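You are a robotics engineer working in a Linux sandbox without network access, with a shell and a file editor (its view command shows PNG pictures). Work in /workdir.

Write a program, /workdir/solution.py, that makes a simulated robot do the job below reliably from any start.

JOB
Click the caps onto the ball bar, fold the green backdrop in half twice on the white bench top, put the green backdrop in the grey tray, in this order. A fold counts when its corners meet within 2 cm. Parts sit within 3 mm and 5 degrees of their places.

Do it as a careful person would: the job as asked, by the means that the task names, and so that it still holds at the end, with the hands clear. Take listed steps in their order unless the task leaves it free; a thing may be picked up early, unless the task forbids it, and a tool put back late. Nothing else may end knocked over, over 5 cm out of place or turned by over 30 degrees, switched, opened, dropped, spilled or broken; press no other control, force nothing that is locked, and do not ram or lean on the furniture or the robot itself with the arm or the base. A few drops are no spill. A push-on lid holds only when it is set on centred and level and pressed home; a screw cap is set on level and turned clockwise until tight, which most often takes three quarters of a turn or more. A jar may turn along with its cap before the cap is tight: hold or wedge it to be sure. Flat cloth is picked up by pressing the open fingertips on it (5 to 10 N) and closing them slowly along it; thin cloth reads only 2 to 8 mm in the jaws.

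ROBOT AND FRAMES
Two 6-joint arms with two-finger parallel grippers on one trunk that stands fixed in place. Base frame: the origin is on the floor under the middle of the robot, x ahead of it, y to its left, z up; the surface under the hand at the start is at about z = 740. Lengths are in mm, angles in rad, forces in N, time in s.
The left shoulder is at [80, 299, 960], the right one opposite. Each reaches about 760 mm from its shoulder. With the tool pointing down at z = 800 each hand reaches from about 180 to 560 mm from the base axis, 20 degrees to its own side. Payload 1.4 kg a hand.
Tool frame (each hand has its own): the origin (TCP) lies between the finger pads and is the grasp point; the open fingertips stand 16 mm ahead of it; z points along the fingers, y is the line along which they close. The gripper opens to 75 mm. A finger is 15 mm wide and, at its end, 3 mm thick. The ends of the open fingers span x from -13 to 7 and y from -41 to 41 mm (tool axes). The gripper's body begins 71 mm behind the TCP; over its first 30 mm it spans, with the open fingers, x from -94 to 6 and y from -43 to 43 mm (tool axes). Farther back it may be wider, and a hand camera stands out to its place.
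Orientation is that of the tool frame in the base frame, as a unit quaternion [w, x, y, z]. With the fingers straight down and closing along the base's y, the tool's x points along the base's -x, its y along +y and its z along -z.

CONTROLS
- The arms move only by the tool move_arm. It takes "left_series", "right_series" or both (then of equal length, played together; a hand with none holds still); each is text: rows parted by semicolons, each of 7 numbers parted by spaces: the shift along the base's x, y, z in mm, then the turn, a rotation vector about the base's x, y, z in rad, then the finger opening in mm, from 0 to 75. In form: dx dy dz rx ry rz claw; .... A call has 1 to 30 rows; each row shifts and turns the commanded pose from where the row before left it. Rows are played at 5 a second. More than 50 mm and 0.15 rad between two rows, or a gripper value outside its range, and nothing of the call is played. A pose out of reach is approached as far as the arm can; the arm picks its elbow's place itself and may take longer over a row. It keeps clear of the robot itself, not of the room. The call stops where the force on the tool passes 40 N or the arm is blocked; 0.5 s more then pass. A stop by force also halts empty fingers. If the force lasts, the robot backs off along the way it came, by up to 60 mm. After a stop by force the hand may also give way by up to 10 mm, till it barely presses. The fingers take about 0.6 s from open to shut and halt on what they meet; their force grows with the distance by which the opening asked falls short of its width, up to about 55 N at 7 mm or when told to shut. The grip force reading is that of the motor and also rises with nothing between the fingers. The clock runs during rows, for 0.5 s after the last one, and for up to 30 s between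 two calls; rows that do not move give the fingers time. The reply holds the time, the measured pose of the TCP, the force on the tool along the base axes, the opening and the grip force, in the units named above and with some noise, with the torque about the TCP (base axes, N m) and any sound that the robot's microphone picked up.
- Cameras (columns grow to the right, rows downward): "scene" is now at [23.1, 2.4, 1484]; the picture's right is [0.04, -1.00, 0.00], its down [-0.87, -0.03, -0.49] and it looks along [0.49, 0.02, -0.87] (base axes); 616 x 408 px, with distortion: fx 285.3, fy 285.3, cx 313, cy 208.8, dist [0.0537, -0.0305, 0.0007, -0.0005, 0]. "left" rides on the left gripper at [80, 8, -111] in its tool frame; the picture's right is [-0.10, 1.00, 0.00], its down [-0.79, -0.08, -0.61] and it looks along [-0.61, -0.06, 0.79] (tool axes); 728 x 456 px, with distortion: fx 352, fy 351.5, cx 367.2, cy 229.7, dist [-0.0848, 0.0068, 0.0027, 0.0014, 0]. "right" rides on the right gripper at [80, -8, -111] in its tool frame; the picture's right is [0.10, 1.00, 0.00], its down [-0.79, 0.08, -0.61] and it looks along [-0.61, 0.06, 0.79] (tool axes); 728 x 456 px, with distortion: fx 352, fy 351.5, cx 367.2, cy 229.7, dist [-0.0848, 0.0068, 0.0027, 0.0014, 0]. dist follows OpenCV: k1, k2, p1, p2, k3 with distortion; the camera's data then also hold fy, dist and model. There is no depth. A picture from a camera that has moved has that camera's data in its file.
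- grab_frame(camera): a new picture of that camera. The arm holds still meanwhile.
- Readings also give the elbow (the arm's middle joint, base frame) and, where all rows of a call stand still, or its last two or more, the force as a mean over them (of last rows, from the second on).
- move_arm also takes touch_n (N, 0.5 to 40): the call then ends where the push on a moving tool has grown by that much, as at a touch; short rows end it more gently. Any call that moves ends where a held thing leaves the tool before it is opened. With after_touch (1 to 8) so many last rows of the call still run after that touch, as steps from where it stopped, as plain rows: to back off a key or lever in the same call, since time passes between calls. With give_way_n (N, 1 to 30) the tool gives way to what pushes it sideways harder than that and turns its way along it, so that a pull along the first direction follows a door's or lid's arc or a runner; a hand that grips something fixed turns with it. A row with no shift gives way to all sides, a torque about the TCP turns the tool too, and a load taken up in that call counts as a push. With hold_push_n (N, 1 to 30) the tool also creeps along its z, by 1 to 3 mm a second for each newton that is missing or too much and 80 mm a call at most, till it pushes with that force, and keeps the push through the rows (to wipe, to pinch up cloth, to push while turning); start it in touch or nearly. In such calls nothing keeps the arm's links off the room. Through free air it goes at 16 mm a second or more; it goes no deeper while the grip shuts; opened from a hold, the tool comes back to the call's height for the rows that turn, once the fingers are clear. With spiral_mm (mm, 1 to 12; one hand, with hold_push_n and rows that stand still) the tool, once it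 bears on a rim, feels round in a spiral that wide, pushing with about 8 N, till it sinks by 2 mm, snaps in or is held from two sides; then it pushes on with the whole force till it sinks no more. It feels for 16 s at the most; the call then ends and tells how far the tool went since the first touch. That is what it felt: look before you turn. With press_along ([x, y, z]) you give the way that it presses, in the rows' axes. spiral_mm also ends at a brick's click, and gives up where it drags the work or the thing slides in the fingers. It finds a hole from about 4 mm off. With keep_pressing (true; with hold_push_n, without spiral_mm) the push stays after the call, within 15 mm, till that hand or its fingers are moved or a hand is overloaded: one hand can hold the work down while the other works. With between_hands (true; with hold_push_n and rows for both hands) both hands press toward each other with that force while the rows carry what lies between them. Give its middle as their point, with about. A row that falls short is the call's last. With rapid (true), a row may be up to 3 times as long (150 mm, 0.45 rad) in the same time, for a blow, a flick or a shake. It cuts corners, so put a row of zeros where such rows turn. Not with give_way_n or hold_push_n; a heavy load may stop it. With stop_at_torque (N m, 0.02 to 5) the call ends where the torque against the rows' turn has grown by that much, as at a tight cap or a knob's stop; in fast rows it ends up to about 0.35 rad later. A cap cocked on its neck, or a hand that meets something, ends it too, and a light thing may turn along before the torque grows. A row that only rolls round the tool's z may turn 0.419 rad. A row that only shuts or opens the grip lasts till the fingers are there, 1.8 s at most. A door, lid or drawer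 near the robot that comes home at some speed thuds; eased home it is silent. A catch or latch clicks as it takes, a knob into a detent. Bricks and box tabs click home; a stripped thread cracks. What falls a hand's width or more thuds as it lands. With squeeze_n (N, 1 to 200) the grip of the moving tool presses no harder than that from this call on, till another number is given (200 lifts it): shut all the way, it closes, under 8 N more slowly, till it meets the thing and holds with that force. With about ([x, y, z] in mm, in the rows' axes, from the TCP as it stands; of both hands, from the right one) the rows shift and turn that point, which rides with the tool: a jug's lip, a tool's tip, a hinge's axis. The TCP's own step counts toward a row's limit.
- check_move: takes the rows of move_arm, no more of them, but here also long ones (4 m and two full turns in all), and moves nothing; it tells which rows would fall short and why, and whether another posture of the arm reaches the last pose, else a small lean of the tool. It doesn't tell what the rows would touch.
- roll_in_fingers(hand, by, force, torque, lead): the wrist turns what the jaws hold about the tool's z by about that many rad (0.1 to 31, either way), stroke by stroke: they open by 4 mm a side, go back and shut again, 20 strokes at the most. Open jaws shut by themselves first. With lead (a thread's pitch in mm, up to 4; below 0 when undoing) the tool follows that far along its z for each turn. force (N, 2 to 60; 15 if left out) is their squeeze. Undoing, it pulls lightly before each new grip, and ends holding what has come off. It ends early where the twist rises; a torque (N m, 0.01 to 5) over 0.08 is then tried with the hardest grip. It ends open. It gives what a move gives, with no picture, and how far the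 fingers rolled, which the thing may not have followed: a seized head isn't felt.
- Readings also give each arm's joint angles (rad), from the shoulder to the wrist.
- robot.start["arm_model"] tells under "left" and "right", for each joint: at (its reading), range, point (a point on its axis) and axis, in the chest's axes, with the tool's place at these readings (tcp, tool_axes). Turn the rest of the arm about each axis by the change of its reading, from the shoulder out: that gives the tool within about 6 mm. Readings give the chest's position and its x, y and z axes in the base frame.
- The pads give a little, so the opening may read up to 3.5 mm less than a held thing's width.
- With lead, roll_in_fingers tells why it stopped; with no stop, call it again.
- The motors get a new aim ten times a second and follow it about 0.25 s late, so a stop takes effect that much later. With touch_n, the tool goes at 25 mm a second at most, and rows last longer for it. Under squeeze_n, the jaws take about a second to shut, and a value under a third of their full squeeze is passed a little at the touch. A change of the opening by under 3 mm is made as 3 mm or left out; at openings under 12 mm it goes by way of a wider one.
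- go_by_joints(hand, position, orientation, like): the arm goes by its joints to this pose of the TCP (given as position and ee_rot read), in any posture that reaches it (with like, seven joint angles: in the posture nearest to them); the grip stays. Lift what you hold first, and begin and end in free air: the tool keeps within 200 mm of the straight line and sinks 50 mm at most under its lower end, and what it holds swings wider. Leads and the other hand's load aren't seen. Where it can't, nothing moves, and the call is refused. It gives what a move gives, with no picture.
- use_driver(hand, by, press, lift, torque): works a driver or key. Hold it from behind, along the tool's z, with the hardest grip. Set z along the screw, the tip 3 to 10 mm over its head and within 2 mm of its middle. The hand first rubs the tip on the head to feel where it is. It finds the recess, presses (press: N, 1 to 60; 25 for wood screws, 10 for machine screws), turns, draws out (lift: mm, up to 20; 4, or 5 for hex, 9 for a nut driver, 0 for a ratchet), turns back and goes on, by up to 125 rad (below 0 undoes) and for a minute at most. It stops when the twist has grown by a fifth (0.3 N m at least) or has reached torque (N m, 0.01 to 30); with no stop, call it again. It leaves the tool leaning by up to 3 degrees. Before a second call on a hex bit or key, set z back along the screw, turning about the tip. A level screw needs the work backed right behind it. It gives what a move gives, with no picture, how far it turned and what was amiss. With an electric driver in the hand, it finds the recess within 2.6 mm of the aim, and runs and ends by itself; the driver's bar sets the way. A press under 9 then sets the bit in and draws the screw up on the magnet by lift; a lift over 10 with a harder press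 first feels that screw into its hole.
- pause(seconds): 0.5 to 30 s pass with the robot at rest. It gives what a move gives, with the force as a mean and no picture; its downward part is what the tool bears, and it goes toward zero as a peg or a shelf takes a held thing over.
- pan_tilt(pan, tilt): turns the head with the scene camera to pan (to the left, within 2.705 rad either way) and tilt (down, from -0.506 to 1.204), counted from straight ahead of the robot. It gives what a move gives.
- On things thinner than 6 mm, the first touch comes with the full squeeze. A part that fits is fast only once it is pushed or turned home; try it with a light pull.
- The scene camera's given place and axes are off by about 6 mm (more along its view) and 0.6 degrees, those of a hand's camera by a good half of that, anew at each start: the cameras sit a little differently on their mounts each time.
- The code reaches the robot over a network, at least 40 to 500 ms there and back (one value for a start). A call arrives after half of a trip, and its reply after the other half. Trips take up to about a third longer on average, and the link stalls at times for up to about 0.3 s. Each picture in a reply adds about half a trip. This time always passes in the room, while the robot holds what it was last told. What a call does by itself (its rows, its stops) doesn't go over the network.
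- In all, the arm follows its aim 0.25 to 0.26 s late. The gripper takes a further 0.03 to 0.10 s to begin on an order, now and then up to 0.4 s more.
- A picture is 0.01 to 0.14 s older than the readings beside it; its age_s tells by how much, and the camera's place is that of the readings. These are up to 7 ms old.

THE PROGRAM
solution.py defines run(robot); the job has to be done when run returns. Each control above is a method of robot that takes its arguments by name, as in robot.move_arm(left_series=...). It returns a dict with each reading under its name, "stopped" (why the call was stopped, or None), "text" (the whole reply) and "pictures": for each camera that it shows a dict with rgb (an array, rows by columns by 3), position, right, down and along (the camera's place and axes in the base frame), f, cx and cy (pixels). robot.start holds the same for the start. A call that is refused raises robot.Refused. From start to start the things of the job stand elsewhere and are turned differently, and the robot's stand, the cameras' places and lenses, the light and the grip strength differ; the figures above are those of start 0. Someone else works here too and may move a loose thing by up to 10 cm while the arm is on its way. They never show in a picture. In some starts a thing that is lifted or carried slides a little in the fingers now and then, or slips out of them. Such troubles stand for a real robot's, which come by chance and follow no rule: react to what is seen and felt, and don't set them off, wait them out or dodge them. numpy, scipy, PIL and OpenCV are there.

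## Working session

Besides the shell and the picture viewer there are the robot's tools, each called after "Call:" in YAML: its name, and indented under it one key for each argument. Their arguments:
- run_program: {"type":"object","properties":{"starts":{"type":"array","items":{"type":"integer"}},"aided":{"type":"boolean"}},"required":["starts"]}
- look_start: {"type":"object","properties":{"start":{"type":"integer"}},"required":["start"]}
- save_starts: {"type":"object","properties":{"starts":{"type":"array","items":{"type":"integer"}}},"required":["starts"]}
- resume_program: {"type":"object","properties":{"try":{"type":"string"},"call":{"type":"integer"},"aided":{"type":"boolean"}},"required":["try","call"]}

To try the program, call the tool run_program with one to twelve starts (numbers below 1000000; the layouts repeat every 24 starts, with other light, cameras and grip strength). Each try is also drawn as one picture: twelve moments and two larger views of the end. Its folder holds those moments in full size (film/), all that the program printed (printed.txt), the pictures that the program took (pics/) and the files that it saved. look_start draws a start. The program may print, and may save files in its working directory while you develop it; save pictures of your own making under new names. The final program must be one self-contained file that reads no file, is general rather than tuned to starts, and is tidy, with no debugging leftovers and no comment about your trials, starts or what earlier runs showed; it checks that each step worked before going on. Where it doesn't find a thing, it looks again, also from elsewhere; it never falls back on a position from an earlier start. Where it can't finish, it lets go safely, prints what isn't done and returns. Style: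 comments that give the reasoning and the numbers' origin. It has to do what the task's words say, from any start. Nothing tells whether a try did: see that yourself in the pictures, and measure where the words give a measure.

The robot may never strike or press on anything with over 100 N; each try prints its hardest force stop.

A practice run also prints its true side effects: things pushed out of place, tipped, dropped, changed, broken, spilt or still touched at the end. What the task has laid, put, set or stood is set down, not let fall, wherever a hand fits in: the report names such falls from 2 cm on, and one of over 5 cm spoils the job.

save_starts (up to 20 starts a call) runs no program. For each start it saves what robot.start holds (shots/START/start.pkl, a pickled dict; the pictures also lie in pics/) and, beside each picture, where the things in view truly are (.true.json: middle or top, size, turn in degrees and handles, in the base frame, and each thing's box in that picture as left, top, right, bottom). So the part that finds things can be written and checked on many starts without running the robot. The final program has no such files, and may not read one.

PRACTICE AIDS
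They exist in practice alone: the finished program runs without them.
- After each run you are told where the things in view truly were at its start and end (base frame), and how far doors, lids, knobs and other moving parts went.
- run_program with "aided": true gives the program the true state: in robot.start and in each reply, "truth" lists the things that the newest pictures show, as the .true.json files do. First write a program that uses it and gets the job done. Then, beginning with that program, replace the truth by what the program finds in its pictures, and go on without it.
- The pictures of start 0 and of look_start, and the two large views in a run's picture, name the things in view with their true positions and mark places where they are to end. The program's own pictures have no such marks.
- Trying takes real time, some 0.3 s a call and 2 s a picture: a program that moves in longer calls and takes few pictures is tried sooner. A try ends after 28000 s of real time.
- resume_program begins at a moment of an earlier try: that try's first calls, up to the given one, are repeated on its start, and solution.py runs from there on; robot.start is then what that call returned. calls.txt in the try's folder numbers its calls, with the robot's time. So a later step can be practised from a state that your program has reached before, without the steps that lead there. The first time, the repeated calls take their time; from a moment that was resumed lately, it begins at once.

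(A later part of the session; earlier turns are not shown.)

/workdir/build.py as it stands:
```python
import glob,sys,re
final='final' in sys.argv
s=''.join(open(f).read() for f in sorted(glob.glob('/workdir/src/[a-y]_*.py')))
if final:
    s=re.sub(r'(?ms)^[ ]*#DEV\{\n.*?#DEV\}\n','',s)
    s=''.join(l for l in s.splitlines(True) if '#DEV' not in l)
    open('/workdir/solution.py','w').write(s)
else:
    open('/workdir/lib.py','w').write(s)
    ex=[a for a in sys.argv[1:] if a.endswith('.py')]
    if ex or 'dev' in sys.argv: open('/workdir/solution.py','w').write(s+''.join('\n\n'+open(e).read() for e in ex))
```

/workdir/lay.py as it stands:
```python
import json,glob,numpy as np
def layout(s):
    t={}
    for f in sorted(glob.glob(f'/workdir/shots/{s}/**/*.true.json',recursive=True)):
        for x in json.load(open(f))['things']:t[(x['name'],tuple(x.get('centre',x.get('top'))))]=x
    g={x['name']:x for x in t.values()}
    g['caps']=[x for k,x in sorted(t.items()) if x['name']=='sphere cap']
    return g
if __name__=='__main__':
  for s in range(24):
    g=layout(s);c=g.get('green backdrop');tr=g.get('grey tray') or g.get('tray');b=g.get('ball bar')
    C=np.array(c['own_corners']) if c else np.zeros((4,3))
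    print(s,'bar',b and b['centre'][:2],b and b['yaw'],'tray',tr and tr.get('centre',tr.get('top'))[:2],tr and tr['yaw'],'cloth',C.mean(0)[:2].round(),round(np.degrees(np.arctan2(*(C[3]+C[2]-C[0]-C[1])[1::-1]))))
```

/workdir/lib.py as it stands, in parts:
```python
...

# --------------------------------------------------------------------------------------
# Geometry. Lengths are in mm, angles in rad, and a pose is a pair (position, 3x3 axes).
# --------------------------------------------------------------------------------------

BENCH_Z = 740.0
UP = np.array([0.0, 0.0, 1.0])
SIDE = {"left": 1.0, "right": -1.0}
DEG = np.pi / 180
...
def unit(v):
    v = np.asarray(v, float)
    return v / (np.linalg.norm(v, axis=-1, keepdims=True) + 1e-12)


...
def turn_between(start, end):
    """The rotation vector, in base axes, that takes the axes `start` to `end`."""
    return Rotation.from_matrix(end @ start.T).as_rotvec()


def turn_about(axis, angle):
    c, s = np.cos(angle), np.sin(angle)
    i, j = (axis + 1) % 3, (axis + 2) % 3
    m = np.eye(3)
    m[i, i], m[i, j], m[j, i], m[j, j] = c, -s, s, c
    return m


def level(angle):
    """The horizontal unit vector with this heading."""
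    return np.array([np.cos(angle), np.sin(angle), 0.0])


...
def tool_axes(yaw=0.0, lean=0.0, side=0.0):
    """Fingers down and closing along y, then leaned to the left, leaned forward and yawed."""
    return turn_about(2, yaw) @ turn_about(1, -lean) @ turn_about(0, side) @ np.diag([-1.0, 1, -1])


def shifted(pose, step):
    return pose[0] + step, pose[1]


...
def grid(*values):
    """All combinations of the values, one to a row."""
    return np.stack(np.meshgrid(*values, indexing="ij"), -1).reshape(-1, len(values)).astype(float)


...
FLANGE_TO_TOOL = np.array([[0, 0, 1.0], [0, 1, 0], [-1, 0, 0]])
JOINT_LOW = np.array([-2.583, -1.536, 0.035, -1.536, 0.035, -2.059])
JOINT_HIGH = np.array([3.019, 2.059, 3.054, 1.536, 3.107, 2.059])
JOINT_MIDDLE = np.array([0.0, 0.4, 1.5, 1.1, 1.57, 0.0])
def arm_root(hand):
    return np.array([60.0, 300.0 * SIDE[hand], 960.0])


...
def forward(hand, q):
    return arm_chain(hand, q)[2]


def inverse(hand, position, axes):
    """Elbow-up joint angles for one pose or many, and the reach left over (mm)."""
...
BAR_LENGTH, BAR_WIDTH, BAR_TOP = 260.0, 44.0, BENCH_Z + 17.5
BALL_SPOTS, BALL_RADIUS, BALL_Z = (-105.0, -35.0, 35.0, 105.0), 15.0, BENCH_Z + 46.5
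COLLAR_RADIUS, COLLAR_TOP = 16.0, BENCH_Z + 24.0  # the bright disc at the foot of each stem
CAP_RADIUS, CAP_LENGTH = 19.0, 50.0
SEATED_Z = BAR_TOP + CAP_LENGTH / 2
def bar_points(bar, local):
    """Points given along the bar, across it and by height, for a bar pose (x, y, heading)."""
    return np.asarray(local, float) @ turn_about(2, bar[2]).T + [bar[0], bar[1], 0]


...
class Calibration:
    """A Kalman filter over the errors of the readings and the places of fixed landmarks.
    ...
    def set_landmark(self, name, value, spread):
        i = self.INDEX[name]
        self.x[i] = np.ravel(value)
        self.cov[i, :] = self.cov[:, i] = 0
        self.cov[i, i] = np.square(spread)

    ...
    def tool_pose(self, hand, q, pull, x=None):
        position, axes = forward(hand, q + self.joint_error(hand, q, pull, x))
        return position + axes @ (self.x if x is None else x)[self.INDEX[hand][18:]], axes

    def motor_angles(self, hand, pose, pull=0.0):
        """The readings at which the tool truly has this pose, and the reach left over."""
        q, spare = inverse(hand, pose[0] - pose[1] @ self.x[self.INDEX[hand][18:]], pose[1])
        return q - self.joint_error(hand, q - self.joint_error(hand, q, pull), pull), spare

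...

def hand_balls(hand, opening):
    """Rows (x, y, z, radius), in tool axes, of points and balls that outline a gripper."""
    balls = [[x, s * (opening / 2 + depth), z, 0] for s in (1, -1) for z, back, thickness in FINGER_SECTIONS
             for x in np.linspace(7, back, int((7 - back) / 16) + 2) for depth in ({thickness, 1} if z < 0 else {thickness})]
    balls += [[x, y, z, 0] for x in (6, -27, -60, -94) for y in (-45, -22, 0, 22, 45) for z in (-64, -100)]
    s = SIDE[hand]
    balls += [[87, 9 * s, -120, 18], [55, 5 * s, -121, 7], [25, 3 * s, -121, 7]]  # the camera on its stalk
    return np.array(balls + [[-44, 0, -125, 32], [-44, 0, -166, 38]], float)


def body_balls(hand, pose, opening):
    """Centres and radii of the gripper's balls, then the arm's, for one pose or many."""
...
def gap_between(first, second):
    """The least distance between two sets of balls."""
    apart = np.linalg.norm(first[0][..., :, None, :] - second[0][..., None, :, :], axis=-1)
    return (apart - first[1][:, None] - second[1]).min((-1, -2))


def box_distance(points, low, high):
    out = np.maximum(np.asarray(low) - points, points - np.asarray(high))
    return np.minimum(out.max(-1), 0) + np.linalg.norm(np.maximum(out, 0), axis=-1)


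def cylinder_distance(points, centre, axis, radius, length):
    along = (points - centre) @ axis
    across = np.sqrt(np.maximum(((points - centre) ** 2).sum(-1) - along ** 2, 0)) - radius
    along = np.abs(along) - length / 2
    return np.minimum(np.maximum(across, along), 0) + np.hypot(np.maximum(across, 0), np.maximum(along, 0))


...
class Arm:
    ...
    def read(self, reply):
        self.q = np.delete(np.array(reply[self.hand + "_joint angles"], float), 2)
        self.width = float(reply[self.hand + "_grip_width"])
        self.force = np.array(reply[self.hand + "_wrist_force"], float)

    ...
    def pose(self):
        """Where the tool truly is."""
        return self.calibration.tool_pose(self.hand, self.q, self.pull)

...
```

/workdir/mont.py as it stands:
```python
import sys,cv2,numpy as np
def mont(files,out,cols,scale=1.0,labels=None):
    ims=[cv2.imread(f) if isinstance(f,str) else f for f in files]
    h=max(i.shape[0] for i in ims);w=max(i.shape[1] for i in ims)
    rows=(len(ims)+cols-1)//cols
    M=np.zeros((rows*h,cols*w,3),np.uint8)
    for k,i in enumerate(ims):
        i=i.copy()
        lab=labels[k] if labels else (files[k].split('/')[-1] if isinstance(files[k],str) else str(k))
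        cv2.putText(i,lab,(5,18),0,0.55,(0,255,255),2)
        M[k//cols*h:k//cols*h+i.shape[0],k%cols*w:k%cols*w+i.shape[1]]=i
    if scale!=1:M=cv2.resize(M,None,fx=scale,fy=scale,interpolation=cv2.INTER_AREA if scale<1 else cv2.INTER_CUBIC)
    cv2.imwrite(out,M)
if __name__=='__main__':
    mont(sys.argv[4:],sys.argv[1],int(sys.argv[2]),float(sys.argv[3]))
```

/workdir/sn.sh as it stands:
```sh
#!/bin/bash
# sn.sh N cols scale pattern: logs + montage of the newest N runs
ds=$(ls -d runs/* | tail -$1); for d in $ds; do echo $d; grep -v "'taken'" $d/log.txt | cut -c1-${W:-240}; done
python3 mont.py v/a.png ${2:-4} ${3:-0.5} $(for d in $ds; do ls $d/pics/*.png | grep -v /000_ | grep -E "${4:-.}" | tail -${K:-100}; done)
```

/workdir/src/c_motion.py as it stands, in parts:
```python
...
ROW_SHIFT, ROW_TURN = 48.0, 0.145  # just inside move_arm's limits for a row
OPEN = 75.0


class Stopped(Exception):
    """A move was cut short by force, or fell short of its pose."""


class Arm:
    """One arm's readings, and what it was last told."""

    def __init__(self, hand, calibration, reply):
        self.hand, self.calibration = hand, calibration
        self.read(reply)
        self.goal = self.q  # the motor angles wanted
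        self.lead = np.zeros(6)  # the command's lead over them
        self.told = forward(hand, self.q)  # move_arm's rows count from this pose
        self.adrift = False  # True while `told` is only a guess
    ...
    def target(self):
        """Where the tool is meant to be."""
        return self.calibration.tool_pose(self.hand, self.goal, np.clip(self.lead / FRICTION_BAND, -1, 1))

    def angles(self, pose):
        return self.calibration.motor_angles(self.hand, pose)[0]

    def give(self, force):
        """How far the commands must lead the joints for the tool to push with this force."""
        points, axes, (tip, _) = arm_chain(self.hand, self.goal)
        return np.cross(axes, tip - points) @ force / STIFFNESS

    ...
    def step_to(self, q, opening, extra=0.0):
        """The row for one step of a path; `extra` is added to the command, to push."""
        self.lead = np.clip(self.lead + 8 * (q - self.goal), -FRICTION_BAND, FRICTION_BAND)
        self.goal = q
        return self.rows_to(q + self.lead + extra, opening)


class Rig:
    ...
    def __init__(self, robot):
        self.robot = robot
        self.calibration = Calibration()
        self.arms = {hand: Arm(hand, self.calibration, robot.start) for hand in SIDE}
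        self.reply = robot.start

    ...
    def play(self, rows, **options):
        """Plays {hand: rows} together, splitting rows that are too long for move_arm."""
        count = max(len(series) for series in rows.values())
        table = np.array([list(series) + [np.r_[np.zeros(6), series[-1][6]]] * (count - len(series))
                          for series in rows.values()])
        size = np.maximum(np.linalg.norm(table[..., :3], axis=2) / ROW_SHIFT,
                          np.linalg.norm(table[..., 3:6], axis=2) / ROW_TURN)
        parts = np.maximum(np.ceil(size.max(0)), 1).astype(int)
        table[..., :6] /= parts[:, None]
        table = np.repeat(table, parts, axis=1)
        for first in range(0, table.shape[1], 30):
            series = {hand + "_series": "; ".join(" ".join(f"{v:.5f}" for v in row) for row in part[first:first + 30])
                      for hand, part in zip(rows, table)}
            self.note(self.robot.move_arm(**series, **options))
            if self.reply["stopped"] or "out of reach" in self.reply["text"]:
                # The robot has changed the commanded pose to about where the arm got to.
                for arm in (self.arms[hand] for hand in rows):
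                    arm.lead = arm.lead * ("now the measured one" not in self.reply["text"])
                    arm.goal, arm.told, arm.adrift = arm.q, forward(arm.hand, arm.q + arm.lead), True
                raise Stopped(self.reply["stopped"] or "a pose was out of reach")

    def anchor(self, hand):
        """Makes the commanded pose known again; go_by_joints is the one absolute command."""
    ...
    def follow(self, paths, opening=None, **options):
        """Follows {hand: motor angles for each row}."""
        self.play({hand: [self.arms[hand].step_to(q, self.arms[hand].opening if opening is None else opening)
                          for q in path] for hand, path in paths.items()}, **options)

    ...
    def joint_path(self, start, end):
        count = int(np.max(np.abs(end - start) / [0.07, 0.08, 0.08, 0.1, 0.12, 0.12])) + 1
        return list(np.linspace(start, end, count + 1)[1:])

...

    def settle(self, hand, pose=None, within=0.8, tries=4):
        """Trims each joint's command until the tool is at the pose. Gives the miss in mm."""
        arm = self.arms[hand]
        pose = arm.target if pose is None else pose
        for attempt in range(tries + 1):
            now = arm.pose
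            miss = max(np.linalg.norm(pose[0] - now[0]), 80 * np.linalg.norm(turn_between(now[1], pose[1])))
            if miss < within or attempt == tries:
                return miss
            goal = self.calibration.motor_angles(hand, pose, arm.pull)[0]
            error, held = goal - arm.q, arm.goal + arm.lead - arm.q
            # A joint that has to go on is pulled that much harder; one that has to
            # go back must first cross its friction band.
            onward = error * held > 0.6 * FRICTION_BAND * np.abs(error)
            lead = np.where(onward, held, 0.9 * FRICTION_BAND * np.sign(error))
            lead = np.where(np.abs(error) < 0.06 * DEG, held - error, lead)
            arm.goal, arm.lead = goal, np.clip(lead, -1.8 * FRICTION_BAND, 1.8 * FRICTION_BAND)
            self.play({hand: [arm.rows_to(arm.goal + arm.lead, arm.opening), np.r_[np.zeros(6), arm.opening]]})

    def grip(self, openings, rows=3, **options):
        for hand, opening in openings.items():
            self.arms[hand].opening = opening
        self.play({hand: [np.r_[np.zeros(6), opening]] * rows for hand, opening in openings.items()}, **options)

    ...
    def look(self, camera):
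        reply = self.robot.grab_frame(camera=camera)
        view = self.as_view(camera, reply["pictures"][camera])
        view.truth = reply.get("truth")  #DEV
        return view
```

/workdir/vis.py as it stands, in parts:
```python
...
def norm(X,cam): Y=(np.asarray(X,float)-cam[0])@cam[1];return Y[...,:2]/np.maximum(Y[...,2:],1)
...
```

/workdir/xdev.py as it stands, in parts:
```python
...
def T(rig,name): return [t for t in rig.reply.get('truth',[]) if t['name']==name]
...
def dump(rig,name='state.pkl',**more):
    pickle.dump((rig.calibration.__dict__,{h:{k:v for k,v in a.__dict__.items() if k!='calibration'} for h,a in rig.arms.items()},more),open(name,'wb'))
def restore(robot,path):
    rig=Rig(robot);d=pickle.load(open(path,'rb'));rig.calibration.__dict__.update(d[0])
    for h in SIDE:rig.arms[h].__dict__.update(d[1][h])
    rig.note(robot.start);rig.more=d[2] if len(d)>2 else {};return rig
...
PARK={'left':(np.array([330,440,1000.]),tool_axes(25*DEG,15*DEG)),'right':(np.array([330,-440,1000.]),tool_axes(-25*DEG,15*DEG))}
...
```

```bash
cd /workdir
cat >> src/b_zroom.py <<'E'


# The room as measured in pictures, in the bar's frame (along it, across it, height).
BENCH_LOW, BENCH_HIGH = np.array([-180.0, -1400, 700]), np.array([410.0, 225, BENCH_Z])
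RACK_CORNER = (-255.0, 205.0)
TRAY_HALF, TRAY_RIM = np.array([145.0, 125.0]), BENCH_Z + 25
# The robot's own platform, widened by the 10 mm that its motion planner keeps off it.
PLATFORM_LOW, PLATFORM_HIGH = (-500, -455, 784), (175, 455, 903)


class Room:
    """What the arms have to keep clear of."""

    def __init__(self, calibration):
        self.calibration = calibration
        self.caps = []  # the loose ones, as (centre, axis toward the open end)
        self.capped = set()
        self.tray = None  # (x, y, heading)

    def in_bar_frame(self, points):
        bar = self.calibration.bar
        return (points - [bar[0], bar[1], 0]) @ turn_about(2, bar[2])

    def seat(self, ball):
        return bar_points(self.calibration.bar, [BALL_SPOTS[ball], 0, SEATED_Z])

    def distance(self, points, cap=None, ball=None):
        """From each point to the nearest thing on or around the bench, but for one cap or ball."""
        local = self.in_bar_frame(points)
        found = [BENCH_HIGH[0] - local[..., 0],
                 box_distance(local, (-2000, RACK_CORNER[1], 0), (RACK_CORNER[0], 2000, 2000)),
                 box_distance(local, (-BAR_LENGTH / 2, -BAR_WIDTH / 2, 0), (BAR_LENGTH / 2, BAR_WIDTH / 2, BAR_TOP))]
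        found += [cylinder_distance(points, self.seat(k), UP, CAP_RADIUS, CAP_LENGTH) if k in self.capped else
                  cylinder_distance(points, self.seat(k) - 5 * UP, UP, COLLAR_RADIUS, CAP_LENGTH)
                  for k in range(4) if k != ball]
        found += [cylinder_distance(points, *other, CAP_RADIUS, CAP_LENGTH) for other in self.caps if other is not cap]
        return np.min(found, 0)

    def clearance(self, hand, pose, opening, **spared):
        """How far the arm is from touching anything. The fingertips may go down to the bench.

        The farther a part is behind the fingertips, the less surely it is placed, so it is
        counted up to 6 mm larger.
        """
        centres, radii = body_balls(hand, pose, opening)
        radii = radii + 6 * np.clip(np.r_[(-hand_balls(hand, opening)[:, 2] - 10) / 60, np.ones(ARM_BALLS)], 0, 1)
        gap = np.minimum(self.distance(centres, **spared), centres[..., 2] - BENCH_Z + 4) - radii
        gripper = centres[..., :-ARM_BALLS, :]
        own = np.minimum(box_distance(gripper, PLATFORM_LOW, PLATFORM_HIGH),
                         cylinder_distance(gripper, arm_root(hand), UP, 66, 220)) - radii[:-ARM_BALLS]
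        return np.minimum(gap.min(-1), own.min(-1))

    def ease(self, hand, pose, opening, **spared):
        """For many poses, the least of: clearance, reach left over, and joint travel left (100 to a rad)."""
        q, spare = self.calibration.motor_angles(hand, pose)
        rating = np.minimum(spare, 100 * np.minimum(q - JOINT_LOW, EASY_HIGH - q).min(-1))
        some = rating > 0
        rating[some] = np.minimum(rating[some], self.clearance(hand, (pose[0][some], pose[1][some]), opening, **spared))
        return rating
E
python3 - <<'E'
import re
s=open('/workdir/src/b_zroom.py').read()
s=s.replace('''def hand_balls(hand, opening):''','''ARM_BALLS = 14  # how many of body_balls belong to the arm's links


def hand_balls(hand, opening):''')
s=s.replace("rating = np.minimum(spare, 100 * np.minimum(q - JOINT_LOW, EASY_HIGH - q).min(-1))","rating = np.minimum(spare, 100 * np.minimum(q - JOINT_LOW, JOINT_HIGH - q).min(-1))")
open('/workdir/src/b_zroom.py','w').write(s)
s=open('/workdir/src/a_base.py').read()
s=s.replace('''# --------------------------------------------------------------------------------------
# Kinematics. The link lengths and joint ranges are those of robot.start["arm_model"];
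# its third, fixed joint is left out.
''','''# --------------------------------------------------------------------------------------
# Kinematics. The link lengths and joint ranges are those of robot.start["arm_model"];
# its third, fixed joint is left out. The ranges of the elbow and the fifth joint are cut
# short, where the arm folds onto itself or the wrist's axes line up.
''')
s=s.replace("JOINT_LOW = np.array([-2.583, -1.536, 0.035, -1.536, 0.035, -2.059])","JOINT_LOW = np.array([-2.583, -1.536, 0.035, -1.536, 0.22, -2.059])")
s=s.replace("JOINT_HIGH = np.array([3.019, 2.059, 3.054, 1.536, 3.107, 2.059])","JOINT_HIGH = np.array([3.019, 2.059, 2.75, 1.536, 2.92, 2.059])")
open('/workdir/src/a_base.py','w').write(s)
E
cat > src/d_caps.py <<'E'


# --------------------------------------------------------------------------------------
# Planning the caps
# --------------------------------------------------------------------------------------

CAP_OPENING = 56.0  # 9 mm free on either side of a cap
# A grip is a cap's centre and axis in tool axes. It is made from the angle between the
# cap's axis and the fingers, how far behind the cap's middle the pads take it, and how
# far toward the fingertips.
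GRIP_ROWS = grid(np.arange(-150, 151, 5) * DEG, (-13, 0, 8), (3, 9))
GRIP_AXES = np.c_[np.sin(GRIP_ROWS[:, 0]), 0 * GRIP_ROWS[:, 0], np.cos(GRIP_ROWS[:, 0])]
GRIP_CENTRES = np.c_[0 * GRIP_ROWS[:, :2], GRIP_ROWS[:, 2]] + GRIP_ROWS[:, 1:2] * GRIP_AXES
UPRIGHT_SPINS = np.arange(0, 360, 7.5) * DEG
LYING_SPINS = np.r_[-36:37:9, 144:217:9] * DEG  # 0 and 180 degrees have the jaws level


def holding_poses(grip, cap):
    """Tool poses that put a cap, in this grip or these grips, at this place; one for each spin about its axis."""
    (held_centre, held_axis), (centre, axis) = grip, cap
    upright = abs(axis[2]) > 0.7
    spins = (UPRIGHT_SPINS if upright else LYING_SPINS)[:, None]
    level_jaws = unit(np.cross(level(0) if upright else UP, axis))
    jaws = np.cos(spins) * level_jaws + np.sin(spins) * np.cross(axis, level_jaws)
    outer = np.stack([np.cross(jaws, axis), jaws, 0 * jaws + axis], -1)
    across = unit(np.cross([0, 1.0, 0], held_axis))
    inner = np.stack([across, np.cross(held_axis, across), held_axis], -2)
    axes = outer @ inner[..., None, :, :]
    return centre - (axes @ held_centre[..., None, :, None])[..., 0], axes


def way_out(axes):
    """The most upward direction in which the open jaws slide off a cap."""
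    jaws = axes[..., 1]
    return unit(UP - jaws * jaws[..., 2:])


def rate_holding(room, hand, grip, cap, **spared):
    """Poses from holding_poses and how good each is: up to 10 mm of ease, there and 60 mm above."""
    position, axes = holding_poses(grip, cap)
    rating = np.minimum(room.ease(hand, (position, axes), CAP_OPENING, **spared), 10)
    some = rating > 0
    above = position[some] + 60 * way_out(axes[some]), axes[some]
    rating[some] = np.minimum(rating[some], room.ease(hand, above, CAP_OPENING, **spared))
    return (position, axes), rating - 4 * np.abs(axes[..., 2, 1])  # level jaws close without rolling the cap
E
python3 build.py; cat > t18.py <<'E'
from lib import *
from lay import layout
import time
def room_of(s):
    g=layout(s);cal=Calibration();b=g['ball bar']['centre'];cal.set_landmark('bar',[b[0],b[1],0],1);r=Room(cal)
    r.caps=[(np.array(c['centre']),-level(c['yaw']*DEG) if c['tilt'] else -UP) for c in g['caps']];return r
if __name__=='__main__':
  G=(GRIP_CENTRES,GRIP_AXES)
  for s in range(24):
    r=room_of(s);t=time.time();caps=r.caps;r.caps=[]
    B=np.array([rate_holding(r,'left',G,(r.seat(k),-UP),ball=k)[1].max(1) for k in range(4)]);r.caps=caps
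    line=f'{s:2d} '
    for c in r.caps:
        (p,R),sc=rate_holding(r,'left',G,c,cap=c);i,j=np.unravel_index(sc.argmax(),sc.shape);D=np.minimum(B,sc.max(1))
        line+=f'| {sc.max():4.1f} th{GRIP_ROWS[i,0]/DEG:4.0f} {GRIP_ROWS[i,1]:3.0f} {GRIP_ROWS[i,2]:.0f} '+''.join('#' if d>5 else '+' if d>2.5 else '.' for d in D.max(1))
    print(line,round(time.time()-t,1))
    if s in(0,8):
        for k in range(4):a=sorted(set((GRIP_ROWS[B[k]>5,0]/DEG).round().astype(int).tolist()));print(k,a)
E
python3 t18.py
```

```text
Traceback (most recent call last):
  File "/workdir/t18.py", line 14, in <module>
    (p,R),sc=rate_holding(r,'left',G,c,cap=c);i,j=np.unravel_index(sc.argmax(),sc.shape);D=np.minimum(B,sc.max(1))
             ~~~~~~~~~~~~^^^^^^^^^^^^^^^^^^^^
TypeError: rate_holding() got multiple values for argument 'cap'
```

```bash
cd /workdir; sed -i 's/def rate_holding(room, hand, grip, cap, \*\*spared)/def rate_holding(room, hand, grip, place, **spared)/; s/position, axes = holding_poses(grip, cap)/position, axes = holding_poses(grip, place)/; s/def holding_poses(grip, cap)/def holding_poses(grip, place)/; s/(centre, axis) = grip, cap$/(centre, axis) = grip, place/' src/d_caps.py; python3 build.py; python3 t18.py
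```

```text
 0 | 10.0 th-105   0 9 ....| 10.0 th-105 -13 9 ####| 10.0 th -85   8 9 ####| 10.0 th 130 -13 9 .... 4.1
0 [-55, -50, -45, -40, -35, -30, -25, -20, -15, -10, -5, 0, 5, 10, 15, 20, 25, 30, 35, 40, 45, 50, 55, 60]
1 [-55, -50, -45, -40, -35, -30, -25, -20, -15, -10, -5, 0, 5, 10, 15, 20, 25, 30, 35, 40, 45, 50, 55, 60, 65]
2 [-55, -50, -45, -40, -35, -30, -25, -20, -15, -10, -5, 0, 5, 10, 15, 20, 25, 30, 35, 40, 45, 50, 55, 60, 65]
3 [-55, -50, -45, -40, -35, -30, -25, -20, -15, -10, -5, 0, 5, 10, 15, 20, 25, 30, 35, 40, 45, 50, 55, 60, 65]
 1 | 10.0 th-120 -13 9 ....| 10.0 th -95 -13 9 ####|  5.5 th -90 -13 9 ++++| 10.0 th -60   0 9 #### 4.5
 2 | 10.0 th -85   8 9 ####| 10.0 th  80 -13 9 ....| 10.0 th -90   8 3 ++++| 10.0 th 135 -13 9 .... 4.2
 3 | 10.0 th  60 -13 9 ####| 10.0 th -90 -13 9 ####| 10.0 th 105 -13 9 ....|  3.3 th 115 -13 9 .... 4.1
 4 | 10.0 th-105   0 9 ####| 10.0 th  80 -13 9 ....|  4.0 th 105   0 9 ....|  2.9 th -35   0 9 ++++ 3.9
 5 | 10.0 th -90   0 9 ####| 10.0 th-105   8 9 ####| 10.0 th-125 -13 9 ####| 10.0 th -80   0 9 #### 5.6
 6 |  6.8 th  70   8 9 .+++| 10.0 th-125 -13 9 ....| 10.0 th-125   0 9 ####| 10.0 th 125 -13 9 .... 4.6
 7 | 10.0 th-100   8 9 ####| 10.0 th-125 -13 9 ....|  9.4 th-100   8 9 ####| 10.0 th 130 -13 9 .... 4.6
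 8 | 10.0 th  55 -13 9 ####| 10.0 th -95   8 9 ++++| 10.0 th -80   0 9 ####|  0.8 th 130 -13 9 .... 3.5
0 [-55, -50, -45, -40, -35, -30, -25, -20, -15, -10, -5, 0, 5, 10, 15, 20, 25, 30, 35, 40, 45, 50, 55, 60, 65]
1 [-55, -50, -45, -40, -35, -30, -25, -20, -15, -10, -5, 0, 5, 10, 15, 20, 25, 30, 35, 40, 45, 50, 55, 60, 65]
2 [-55, -50, -45, -40, -35, -30, -25, -20, -15, -10, -5, 0, 5, 15, 20, 25, 30, 35, 40, 45, 50, 55, 60, 65]
3 [-55, -50, -45, -40, -35, -30, -25, 30, 35, 40, 45, 50, 55, 60, 65]
 9 | 10.0 th  75 -13 9 ++++| 10.0 th-125 -13 9 ....| 10.0 th-100 -13 9 ####|  8.1 th 120 -13 9 .... 4.9
10 | 10.0 th  70   8 9 +###| 10.0 th -90   0 9 ####| 10.0 th  90 -13 9 ....|  9.4 th-100   8 9 #### 4.4
11 | 10.0 th  75   0 9 ....| 10.0 th -25   8 9 ####| 10.0 th  90 -13 3 ....|  7.9 th 125 -13 9 .... 4.1
12 | 10.0 th-105   8 9 ....| 10.0 th -95   8 9 ....| 10.0 th-100 -13 9 ####|  7.8 th 140 -13 9 .... 4.5
13 | 10.0 th-100   0 9 ....| 10.0 th-115   8 9 ####| 10.0 th 115 -13 9 ....| -1.7 th 140 -13 9 .... 4.0
14 | 10.0 th  75 -13 9 ....| 10.0 th-105 -13 9 ####| 10.0 th -95   8 9 ....| 10.0 th 125 -13 9 .... 3.8
15 | 10.0 th-115   0 9 ....| 10.0 th  80 -13 9 ....| 10.0 th -75   0 9 ####| -3.5 th -45   8 9 .... 3.7
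16 | 10.0 th  75 -13 9 ....|  9.8 th 115 -13 9 ....| 10.0 th -95   0 9 ####|  9.4 th  85 -13 9 #### 3.9
17 | 10.0 th  90 -13 3 ....| 10.0 th-125 -13 9 ....| 10.0 th-100   0 9 ####| 10.0 th -95   8 9 .... 4.7
18 | 10.0 th-100   8 9 ####| 10.0 th -95 -13 9 ####| 10.0 th  95 -13 9 ....| 10.0 th 110 -13 9 .... 3.9
19 | 10.0 th-115   8 9 ####| 10.0 th -90   0 3 ....| 10.0 th 100 -13 9 ....|  3.3 th 115 -13 9 .... 4.4
20 | 10.0 th-125 -13 9 ####| 10.0 th-105 -13 9 ....| 10.0 th-125 -13 9 ....| 10.0 th 100 -13 9 .... 4.2
21 | 10.0 th-100   0 9 ####| 10.0 th-100   8 9 ####| 10.0 th 110 -13 9 ....|  8.3 th 115 -13 9 .... 3.7
22 | 10.0 th 105 -13 9 ....| 10.0 th  95 -13 9 ....|  9.4 th  95 -13 9 ....|  2.9 th -35 -13 9 ++++ 3.5
23 | 10.0 th -85   0 9 ....| 10.0 th  65 -13 9 ####| 10.0 th-110   0 9 ####| 10.0 th -50   0 9 #### 3.8
```

```bash
cd /workdir; cat > t19.py <<'E'
from t18 import *
import lib
lib.LYING_SPINS=np.r_[-48:49:4,132:229:4]*DEG
rows=grid(np.arange(-160,161,3)*DEG,(-17,-12,0,12,17),(6,9,11))
A=np.c_[np.sin(rows[:,0]),0*rows[:,0],np.cos(rows[:,0])];C=np.c_[0*rows[:,:2],rows[:,2]]+rows[:,1:2]*A
for s,k in((1,2),(3,3),(4,2),(4,3),(6,0),(8,3),(11,3),(12,3),(13,2),(13,3),(15,3),(19,3),(22,3),(23,3)):
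    r=room_of(s);c=r.caps[k];r.caps=[c];r.capped={0,1,2}
    for w in(56,48):
        P=holding_poses((C,A),c);e=r.ease('left',P,w,cap=c);i,j=np.unravel_index((e-4*abs(P[1][...,2,1])).argmax(),e.shape);p=(P[0][i,j],P[1][i,j]);q,sp=inverse('left',*p)
        print(s,k,w,'ease %.1f spare %.0f clr %.1f'%(e[i,j],sp,r.clearance('left',p,w,cap=c)),'th %.0f'%(rows[i,0]/DEG),rows[i,1:],'jaw tilt %.0f'%(np.arcsin(p[1][2,1])/DEG),'lean %.0f'%(np.arccos(-p[1][2,2])/DEG),(q/DEG).round())
E
python3 t19.py
```

```text
1 2 56 ease 9.5 spare 21 clr 9.5 th 89 [-17.  11.] jaw tilt -16 lean 16 [ 4. 69. 47. 48. 90. 94.]
1 2 48 ease 10.6 spare 21 clr 10.6 th 89 [-17.  11.] jaw tilt -16 lean 16 [ 4. 69. 47. 48. 90. 94.]
3 3 56 ease 8.5 spare 12 clr 8.5 th 116 [-17.  11.] jaw tilt -12 lean 28 [-16.  73.  39.  40.  94.  33.]
3 3 48 ease 8.5 spare 12 clr 8.5 th 116 [-17.  11.] jaw tilt -12 lean 28 [-16.  73.  39.  40.  94.  33.]
4 2 56 ease 8.8 spare 12 clr 8.8 th 119 [17. 11.] jaw tilt -12 lean 31 [  0.  74.  39.  42. 108.  57.]
4 2 48 ease 8.8 spare 12 clr 8.8 th 119 [17. 11.] jaw tilt -12 lean 31 [  0.  74.  39.  42. 108.  57.]
4 3 56 ease 8.1 spare 9 clr 8.1 th -37 [17. 11.] jaw tilt 12 lean 54 [ -4.  81.  35.  12.  71. -30.]
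4 3 48 ease 9.0 spare 9 clr 9.0 th -37 [17. 11.] jaw tilt 12 lean 54 [ -4.  81.  35.  12.  71. -30.]
6 0 56 ease 15.7 spare 196 clr 15.7 th 68 [12. 11.] jaw tilt 0 lean 22 [-21.  37. 117.  48.  92.  -5.]
6 0 48 ease 15.7 spare 196 clr 15.7 th 68 [12. 11.] jaw tilt 0 lean 22 [-21.  37. 117.  48.  92.  -5.]
8 3 56 ease 14.6 spare 16 clr 14.6 th 131 [-12.  11.] jaw tilt 0 lean 41 [ 3. 74. 42. 23. 93.  3.]
8 3 48 ease 14.6 spare 21 clr 14.6 th 131 [-17.  11.] jaw tilt 0 lean 41 [ 3. 72. 46. 21. 93.  3.]
11 3 56 ease 14.8 spare 21 clr 14.8 th 128 [-17.  11.] jaw tilt 0 lean 38 [-10.  71.  47.  26.  79. -14.]
11 3 48 ease 14.8 spare 21 clr 14.8 th 128 [-17.  11.] jaw tilt 0 lean 38 [-10.  71.  47.  26.  79. -14.]
12 3 56 ease 10.2 spare 12 clr 10.2 th 137 [-17.  11.] jaw tilt -8 lean 48 [  6.  76.  39.  29. 124.  48.]
12 3 48 ease 10.8 spare 12 clr 10.8 th 137 [-17.  11.] jaw tilt -8 lean 48 [  6.  76.  39.  29. 124.  48.]
13 2 56 ease 15.7 spare 16 clr 15.7 th 113 [ 0. 11.] jaw tilt 0 lean 23 [-7. 71. 42. 44. 93.  7.]
13 2 48 ease 15.8 spare 20 clr 15.8 th 110 [-17.  11.] jaw tilt 0 lean 20 [-7. 69. 45. 46. 93.  7.]
13 3 56 ease 4.1 spare 4 clr 5.5 th 143 [-17.  11.] jaw tilt -16 lean 55 [  3.  85.  28.  15. 111.  35.]
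13 3 48 ease 4.7 spare 11 clr 4.7 th 143 [-17.  11.] jaw tilt -20 lean 56 [  2.  81.  37.   8. 108.  38.]
15 3 56 ease -0.0 spare -0 clr -3.2 th -46 [12.  9.] jaw tilt -36 lean 54 [  2.  93.  14.  24. 116.  67.]
15 3 48 ease 0.7 spare 1 clr 0.7 th 77 [12. 11.] jaw tilt 40 lean 42 [   1.   89.   20.   29.   85. -111.]
19 3 56 ease 7.6 spare 11 clr 7.6 th -91 [-17.  11.] jaw tilt -20 lean 20 [-5. 74. 38. 48. 90. 93.]
19 3 48 ease 9.0 spare 11 clr 9.0 th -91 [-17.  11.] jaw tilt -20 lean 20 [-5. 74. 38. 48. 90. 93.]
22 3 56 ease 9.0 spare 9 clr 9.5 th -37 [17. 11.] jaw tilt 8 lean 53 [-11.  80.  35.  19.  58. -38.]
22 3 48 ease 9.0 spare 9 clr 9.5 th -37 [17. 11.] jaw tilt 8 lean 53 [-11.  80.  35.  19.  58. -38.]
23 3 56 ease 14.9 spare 16 clr 14.9 th -55 [17. 11.] jaw tilt 0 lean 35 [-4. 73. 42. 30. 87. -4.]
23 3 48 ease 14.9 spare 16 clr 14.9 th -55 [17. 11.] jaw tilt 0 lean 35 [-4. 73. 42. 30. 87. -4.]
```

```bash
cd /workdir; python3 - <<'E'
s=open('/workdir/src/c_motion.py').read()
s=s.replace('''        self.calibration = Calibration()
        self.arms''','''        self.calibration = Calibration()
        self.room = Room(self.calibration)
        self.arms''')
s=s.replace('''OPEN = 75.0

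''','''OPEN = 75.0
# Raised high and pointing ahead, an arm hides nothing on the bench from the scene camera.
HOME = {hand: (np.array([400.0, 290 * s, 1150]), tool_axes(lean=50 * DEG)) for hand, s in SIDE.items()}

''')
s=s.replace('''    def settle(self''','''    def path_clearance(self, hand, path, opening, held=None, **spared):
        """For each step of a path, the clearance from the room and the other arm; `held` is a cap's centre in tool axes."""
        poses = [self.calibration.tool_pose(hand, q, 0.0) for q in path]
        poses = np.array([p for p, _ in poses]), np.array([r for _, r in poses])
        other = self.arms["left" if hand == "right" else "right"]
        gap = np.minimum(self.room.clearance(hand, poses, opening, **spared),
                         gap_between(body_balls(hand, poses, opening), body_balls(other.hand, other.pose, other.width)) - 30)
        if held is not None:
            centres = poses[0] + poses[1] @ held
            gap = np.minimum(gap, np.minimum(self.room.distance(centres, **spared), centres[:, 2] - BENCH_Z) - 32)
        return gap

    def allows(self, hand, path):
        """Whether the robot's own planner would follow the path all the way."""
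        here, rows = self.arms[hand].told, []
        for k in np.unique(np.linspace(0, len(path) - 1, 30).astype(int)):
            pose = forward(hand, path[k])
            rows.append(np.r_[pose[0] - here[0], turn_between(here[1], pose[1]), self.arms[hand].opening])
            here = pose
        try:
            return "fall short" not in self.robot.check_move(**{hand + "_series": as_text(rows)})["text"]
        except self.robot.Refused:
            return True  # too long to be checked in one go

    def travel(self, hand, pose, opening=None, held=None):
        """Takes the lowest way to a pose that keeps 20 mm clear, or as clear as its ends are."""
        self.anchor(hand)
        arm = self.arms[hand]
        width = arm.opening if opening is None else opening
        start, end = arm.target, arm.angles(pose)
        need = min(20, self.path_clearance(hand, [arm.goal, end], width, held).min() - 2)
        ways = [[shifted(start, a * UP), shifted(pose, b * UP)]
                for a, b in ((0, 0), (0, 40), (40, 0), (40, 40), (90, 90), (150, 150))]
        ways += [[shifted(start, a * UP), HOME[hand], shifted(pose, a * UP)] for a in (0, 80)]
        for way in ways:
            knots = [arm.goal] + [np.clip(arm.angles(p), JOINT_LOW + 0.03, JOINT_HIGH - 0.03) for p in way] + [end]
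            path = [q for a, b in zip(knots, knots[1:]) if np.abs(b - a).max() > 0.02 for q in self.joint_path(a, b)]
            path += [end]
            if self.path_clearance(hand, path, max(width, arm.width), held).min() >= need and self.allows(hand, path):
                return self.follow({hand: path}, opening)
        raise Stopped("there is no clear way")

    def go_home(self, *hands):
        for hand in hands:
            if np.linalg.norm(self.arms[hand].target[0] - HOME[hand][0]) > 40:
                self.travel(hand, HOME[hand])

    def settle(self''')
s=s.replace('''            series = {hand + "_series": "; ".join(" ".join(f"{v:.5f}" for v in row) for row in part[first:first + 30])
                      for hand, part in zip(rows, table)}
''','''            series = {hand + "_series": as_text(part[first:first + 30]) for hand, part in zip(rows, table)}
''')
s=s.replace('''class Arm:
''','''def as_text(rows):
    return "; ".join(" ".join(f"{v:.5f}" for v in row) for row in rows)


class Arm:
''')
open('/workdir/src/c_motion.py','w').write(s)
s=open('/workdir/src/d_caps.py').read()
s=s.replace("(-13, 0, 8), (3, 9))","(-16, 0, 8, 16), (5, 10))")
open('/workdir/src/d_caps.py','w').write(s)
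E
cat >> xdev.py <<'E'
def true_caps(rig):
    return [(np.array(c['centre']),-level(c['yaw']*DEG) if c['tilt']>45 else -UP) for c in T(rig,'sphere cap')]
def capst(rig,tag):
    a=rig.arms['left'];P(tag,'t',rig.reply['time'],a.pose[0],'e',a.pose[0]-a.target[0],turn_between(a.target[1],a.pose[1])/DEG,'F',a.force,'w',a.width,rig.reply['left_finger_force'],[(c['centre'],c['yaw'],c['tilt']) for c in T(rig,'sphere cap')])
E
cat > x36.py <<'E'
def run(robot):
    rig=restore(robot,'/workdir/runs/014_start0/state.pkl');room=rig.room;h='left';a=rig.arms[h]
    rig.go_home('left','right');v=rig.look('scene');room.caps=sorted(true_caps(rig),key=lambda c:c[0][0]) or [(np.array(p),-level(y*DEG)) for p,y in[]]
    P(room.caps);c=room.caps[1];G=(GRIP_CENTRES,GRIP_AXES)
    B=[rate_holding(room,h,G,(room.seat(k),-UP),ball=k) for k in range(4)]
    (p,R),sc=rate_holding(room,h,G,c,cap=c)
    D=np.minimum(B[1][1].max(1),sc.max(1))-np.abs(GRIP_ROWS[:,1]-8)*.3-(GRIP_ROWS[:,2]-5)*.2;i=D.argmax();j=sc[i].argmax();P(D[i],GRIP_ROWS[i]/[DEG,1,1])
    pick=(p[i,j],R[i,j]);j=B[1][1][i].argmax();put=(B[1][0][0][i,j],B[1][0][1][i,j])
    rig.travel(h,shifted(pick,60*UP),CAP_OPENING);rig.look(h);capst(rig,'above')
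    rig.line(h,shifted(pick,20*UP),shifted(pick,3*UP),step=10);rig.settle(h,pick,within=1.5);rig.look(h);capst(rig,'at')
    rig.grip({h:0},rows=1,squeeze_n=25);rig.look(h);capst(rig,'shut')
    room.caps=[x for x in room.caps if x is not c]
    rig.line(h,shifted(pick,60*UP));rig.look(h);capst(rig,'up')
    rig.travel(h,shifted(put,60*UP),held=GRIP_CENTRES[i]);rig.settle(h);rig.look(h);capst(rig,'over');dump(rig,put=put)
    for z in(45,35,25,15,8,3,0):
        rig.line(h,shifted(put,z*UP),step=4);capst(rig,z)
        if z in(35,15,0):rig.look(h)
    for F in(5,10,15,20,25,30):
        rig.play({h:[a.step_to(a.goal,0,a.give(-F*UP))]*1});capst(rig,'F%d'%F)
    rig.look(h)
    rig.play({h:[a.step_to(a.goal,0)]});rig.grip({h:CAP_OPENING},rows=1);capst(rig,'open');rig.look(h)
    rig.line(h,shifted(put,70*UP));rig.look(h);capst(rig,'end')
E
python3 build.py xdev.py x36.py
```

```text
(no output)
```

Call:
resume_program:
  try: "014_start0"
  call: 25
  aided: true

```text
start 0: the program crashed; ended at 64 s after 14 calls; force stops 0; side effects: none; picture: runs/074_start0/film.png
truly, at the start (base frame, mm): sphere cap middle [653.0, 451.0, 759.0], turned -31.0 degrees; sphere cap middle [361.0, 394.0, 759.0], turned 169.0 degrees; sphere cap middle [281.0, 362.0, 759.0], turned -144.0 degrees; sphere cap middle [476.0, 379.0, 759.0], turned 149.0 degrees; green backdrop middle [440.0, 44.0, 741.0], its own corners [[278.0, 225.0, 741.0], [296.0, -154.0, 741.0], [604.0, -137.0, 741.0], [582.0, 241.0, 742.0]], 98% lying open; white bench top top [498.0, -295.0, 740.0], turned -90.0 degrees; tray top [412.0, -342.0, 744.0], turned -90.0 degrees; ball bar middle [383.0, 290.0, 771.0], turned -90.0 degrees; grey tray middle [412.0, -342.0, 752.0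], turned -90.0 degrees
truly, at the end (base frame, mm): sphere cap middle [653.0, 451.0, 759.0], turned -31.0 degrees; sphere cap middle [370.0, 397.0, 765.0], turned 136.0 degrees; sphere cap middle [281.0, 362.0, 759.0], turned -144.0 degrees; sphere cap middle [476.0, 379.0, 759.0], turned 149.0 degrees; green backdrop middle [440.0, 44.0, 741.0], its own corners [[278.0, 225.0, 741.0], [296.0, -154.0, 741.0], [604.0, -137.0, 741.0], [582.0, 241.0, 742.0]], 98% lying open; white bench top top [498.0, -295.0, 740.0], turned -90.0 degrees; tray top [412.0, -342.0, 744.0], turned -90.0 degrees; ball bar middle [383.0, 290.0, 771.0], turned -90.0 degrees; grey tray middle [412.0, -342.0, 752.0], turned -90.0 degrees
Traceback (most recent call last):
  File "solution.py", line 1277, in run
    rig.line(h,shifted(pick,60*UP));rig.look(h);capst(rig,'up')
    ~~~~~~~~^^^^^^^^^^^^^^^^^^^^^^^
  File "solution.py", line 900, in line
    self.follow({hand: path + path[-1:]}, opening, **options)
    ~~~~~~~~~~~^^^^^^^^^^^^^^^^^^^^^^^^^^^^^^^^^^^^^^^^^^^^^^
  File "solution.py", line 884, in follow
    self.play({hand: [self.arms[hand].step_to(q, self.arms[hand].opening if opening is None else opening)
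    ~~~~~~~~~^^^^^^^^^^^^^^^^^^^^^^^^^^^^^^^^^^^^^^^^^^^^^^^^^^^^^^^^^^^^^^^^^^^^^^^^^^^^^^^^^^^^^^^^^^^^
  File "solution.py", line 866, in play
    raise Stopped(self.reply["stopped"] or "a pose was out of reach")
<run_path>.Stopped: stopped in row 4 (left hand): the held thing left the tool; the commanded pose is now the measured one
```

```bash
cd /workdir; W=330 ./sn.sh 1 3 0.8
```

```text
runs/074_start0
[(array([281., 362., 759.]), array([ 0.81,  0.59, -0.  ])), (array([361., 394., 759.]), array([ 0.98, -0.19, -0.  ])), (array([476., 379., 759.]), array([ 0.86, -0.52, -0.  ])), (array([653., 451., 759.]), array([-0.86,  0.52, -0.  ]))]
8.201788556743494 [-50.   8.   5.]
above t 56.9 [343.36 392.37 817.34] e [-6.41 -2.71 -5.61] [-0.53  1.31  0.02] F [ 1.  -1.8  4. ] w 56.1 0.0 [([653.0, 451.0, 759.0], -31.0, 90), ([361.0, 394.0, 759.0], 169.0, 90), ([281.0, 362.0, 759.0], -144.0, 90), ([476.0, 379.0, 759.0], 149.0, 90)]
at t 60.2 [351.28 396.02 763.27] e [ 1.04 -0.75  0.32] [-0.35 -0.04 -0.3 ] F [-3.5 -2.7  3.8] w 56.1 0.1 [([653.0, 451.0, 759.0], -31.0, 90), ([362.0, 393.0, 759.0], 77.0, 89), ([281.0, 362.0, 759.0], -144.0, 90), ([476.0, 379.0, 759.0], 149.0, 90)]
shut t 62.0 [353.23 397.51 764.37] e [3.   0.74 1.43] [-0.16 -0.59 -0.07] F [-2.5 -2.6  3.4] w 36.4 20.8 [([653.0, 451.0, 759.0], -31.0, 90), ([362.0, 391.0, 759.0], 78.0, 90), ([281.0, 362.0, 759.0], -144.0, 90), ([476.0, 379.0, 759.0], 149.0, 90)]
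  REPLY 64.3 ['stopped in row 4 (left hand): the held thing left the tool; the commanded pose is now the measured one']
```

View /workdir/v/a.png

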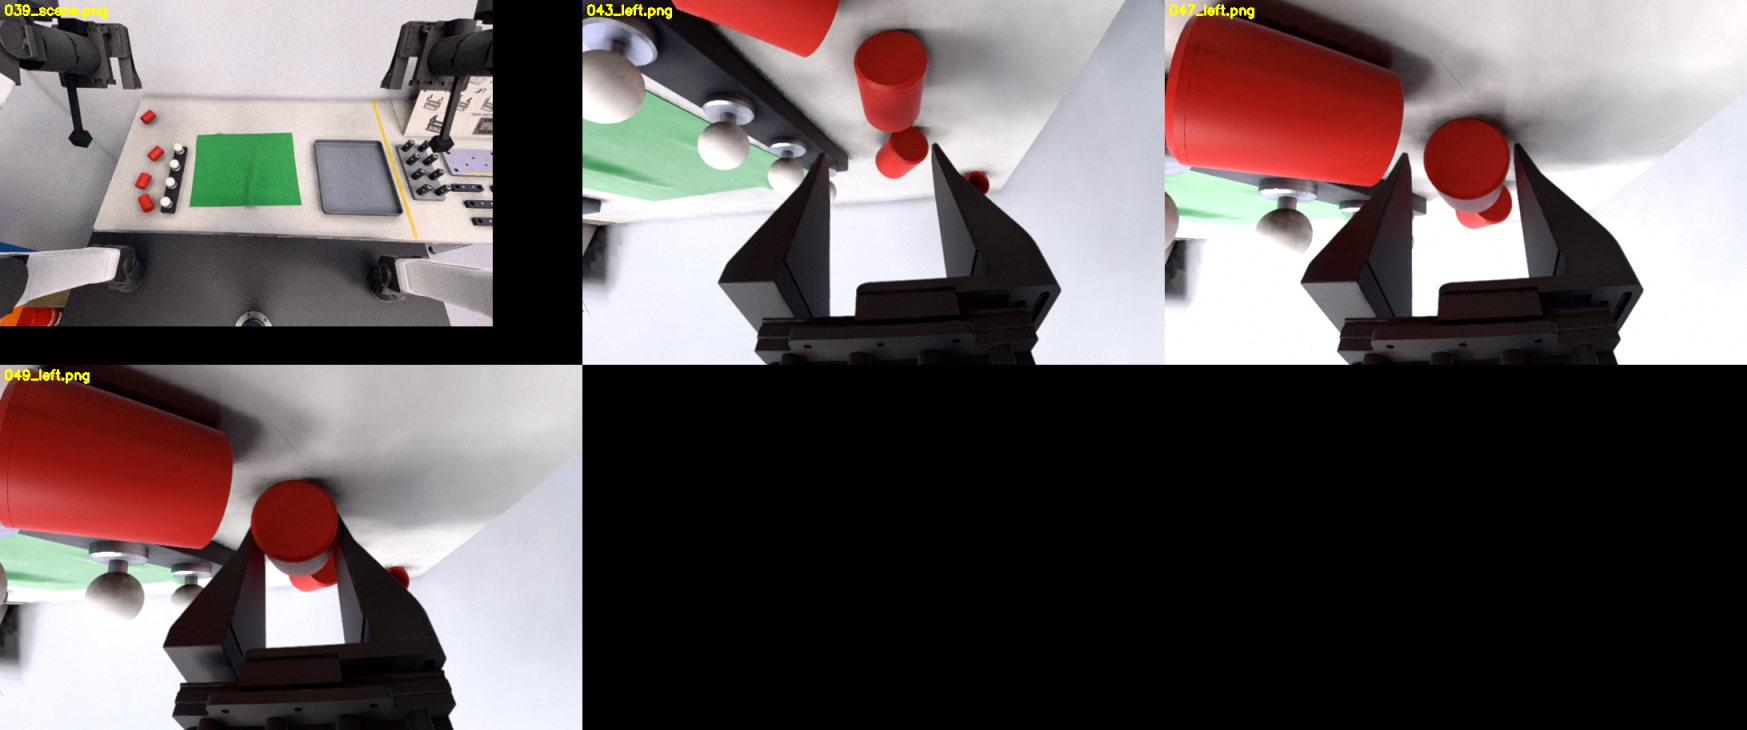

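```bash
cd /workdir; python3 - <<'E'
s=open('x36.py').read()
s=s.replace("rig.line(h,shifted(pick,60*UP));rig.look(h);capst(rig,'up')","for z in(8,20,40,60):rig.line(h,shifted(pick,z*UP),step=8);rig.look(h);capst(rig,'up')")
open('x36.py','w').write(s)
E
python3 build.py xdev.py x36.py
```

```text
(no output)
```

Call:
resume_program:
  try: "014_start0"
  call: 25
  aided: true

```text
start 0: the program ran to its end; ended at 99 s after 53 calls; force stops 0; side effects: none; picture: runs/075_start0/film.png
truly, at the start (base frame, mm): sphere cap middle [653.0, 451.0, 759.0], turned -31.0 degrees; sphere cap middle [361.0, 394.0, 759.0], turned 169.0 degrees; sphere cap middle [281.0, 362.0, 759.0], turned -144.0 degrees; sphere cap middle [476.0, 379.0, 759.0], turned 149.0 degrees; green backdrop middle [440.0, 44.0, 741.0], its own corners [[278.0, 225.0, 741.0], [296.0, -154.0, 741.0], [604.0, -137.0, 741.0], [582.0, 241.0, 742.0]], 98% lying open; white bench top top [498.0, -295.0, 740.0], turned -90.0 degrees; tray top [412.0, -342.0, 744.0], turned -90.0 degrees; ball bar middle [383.0, 290.0, 771.0], turned -90.0 degrees; grey tray middle [412.0, -342.0, 752.0], turned -90.0 degrees
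truly, at the end (base frame, mm): sphere cap middle [653.0, 451.0, 759.0], turned -31.0 degrees; sphere cap middle [350.0, 288.0, 783.0], turned -88.0 degrees; sphere cap middle [281.0, 362.0, 759.0], turned -144.0 degrees; sphere cap middle [476.0, 379.0, 759.0], turned 149.0 degrees; green backdrop middle [440.0, 45.0, 741.0], its own corners [[279.0, 226.0, 741.0], [296.0, -154.0, 741.0], [604.0, -137.0, 741.0], [582.0, 240.0, 742.0]], 98% lying open; white bench top top [498.0, -295.0, 740.0], turned -90.0 degrees; tray top [412.0, -342.0, 744.0], turned -90.0 degrees; ball bar middle [385.0, 288.0, 771.0], turned -90.0 degrees; grey tray middle [412.0, -342.0, 752.0], turned -90.0 degrees
```

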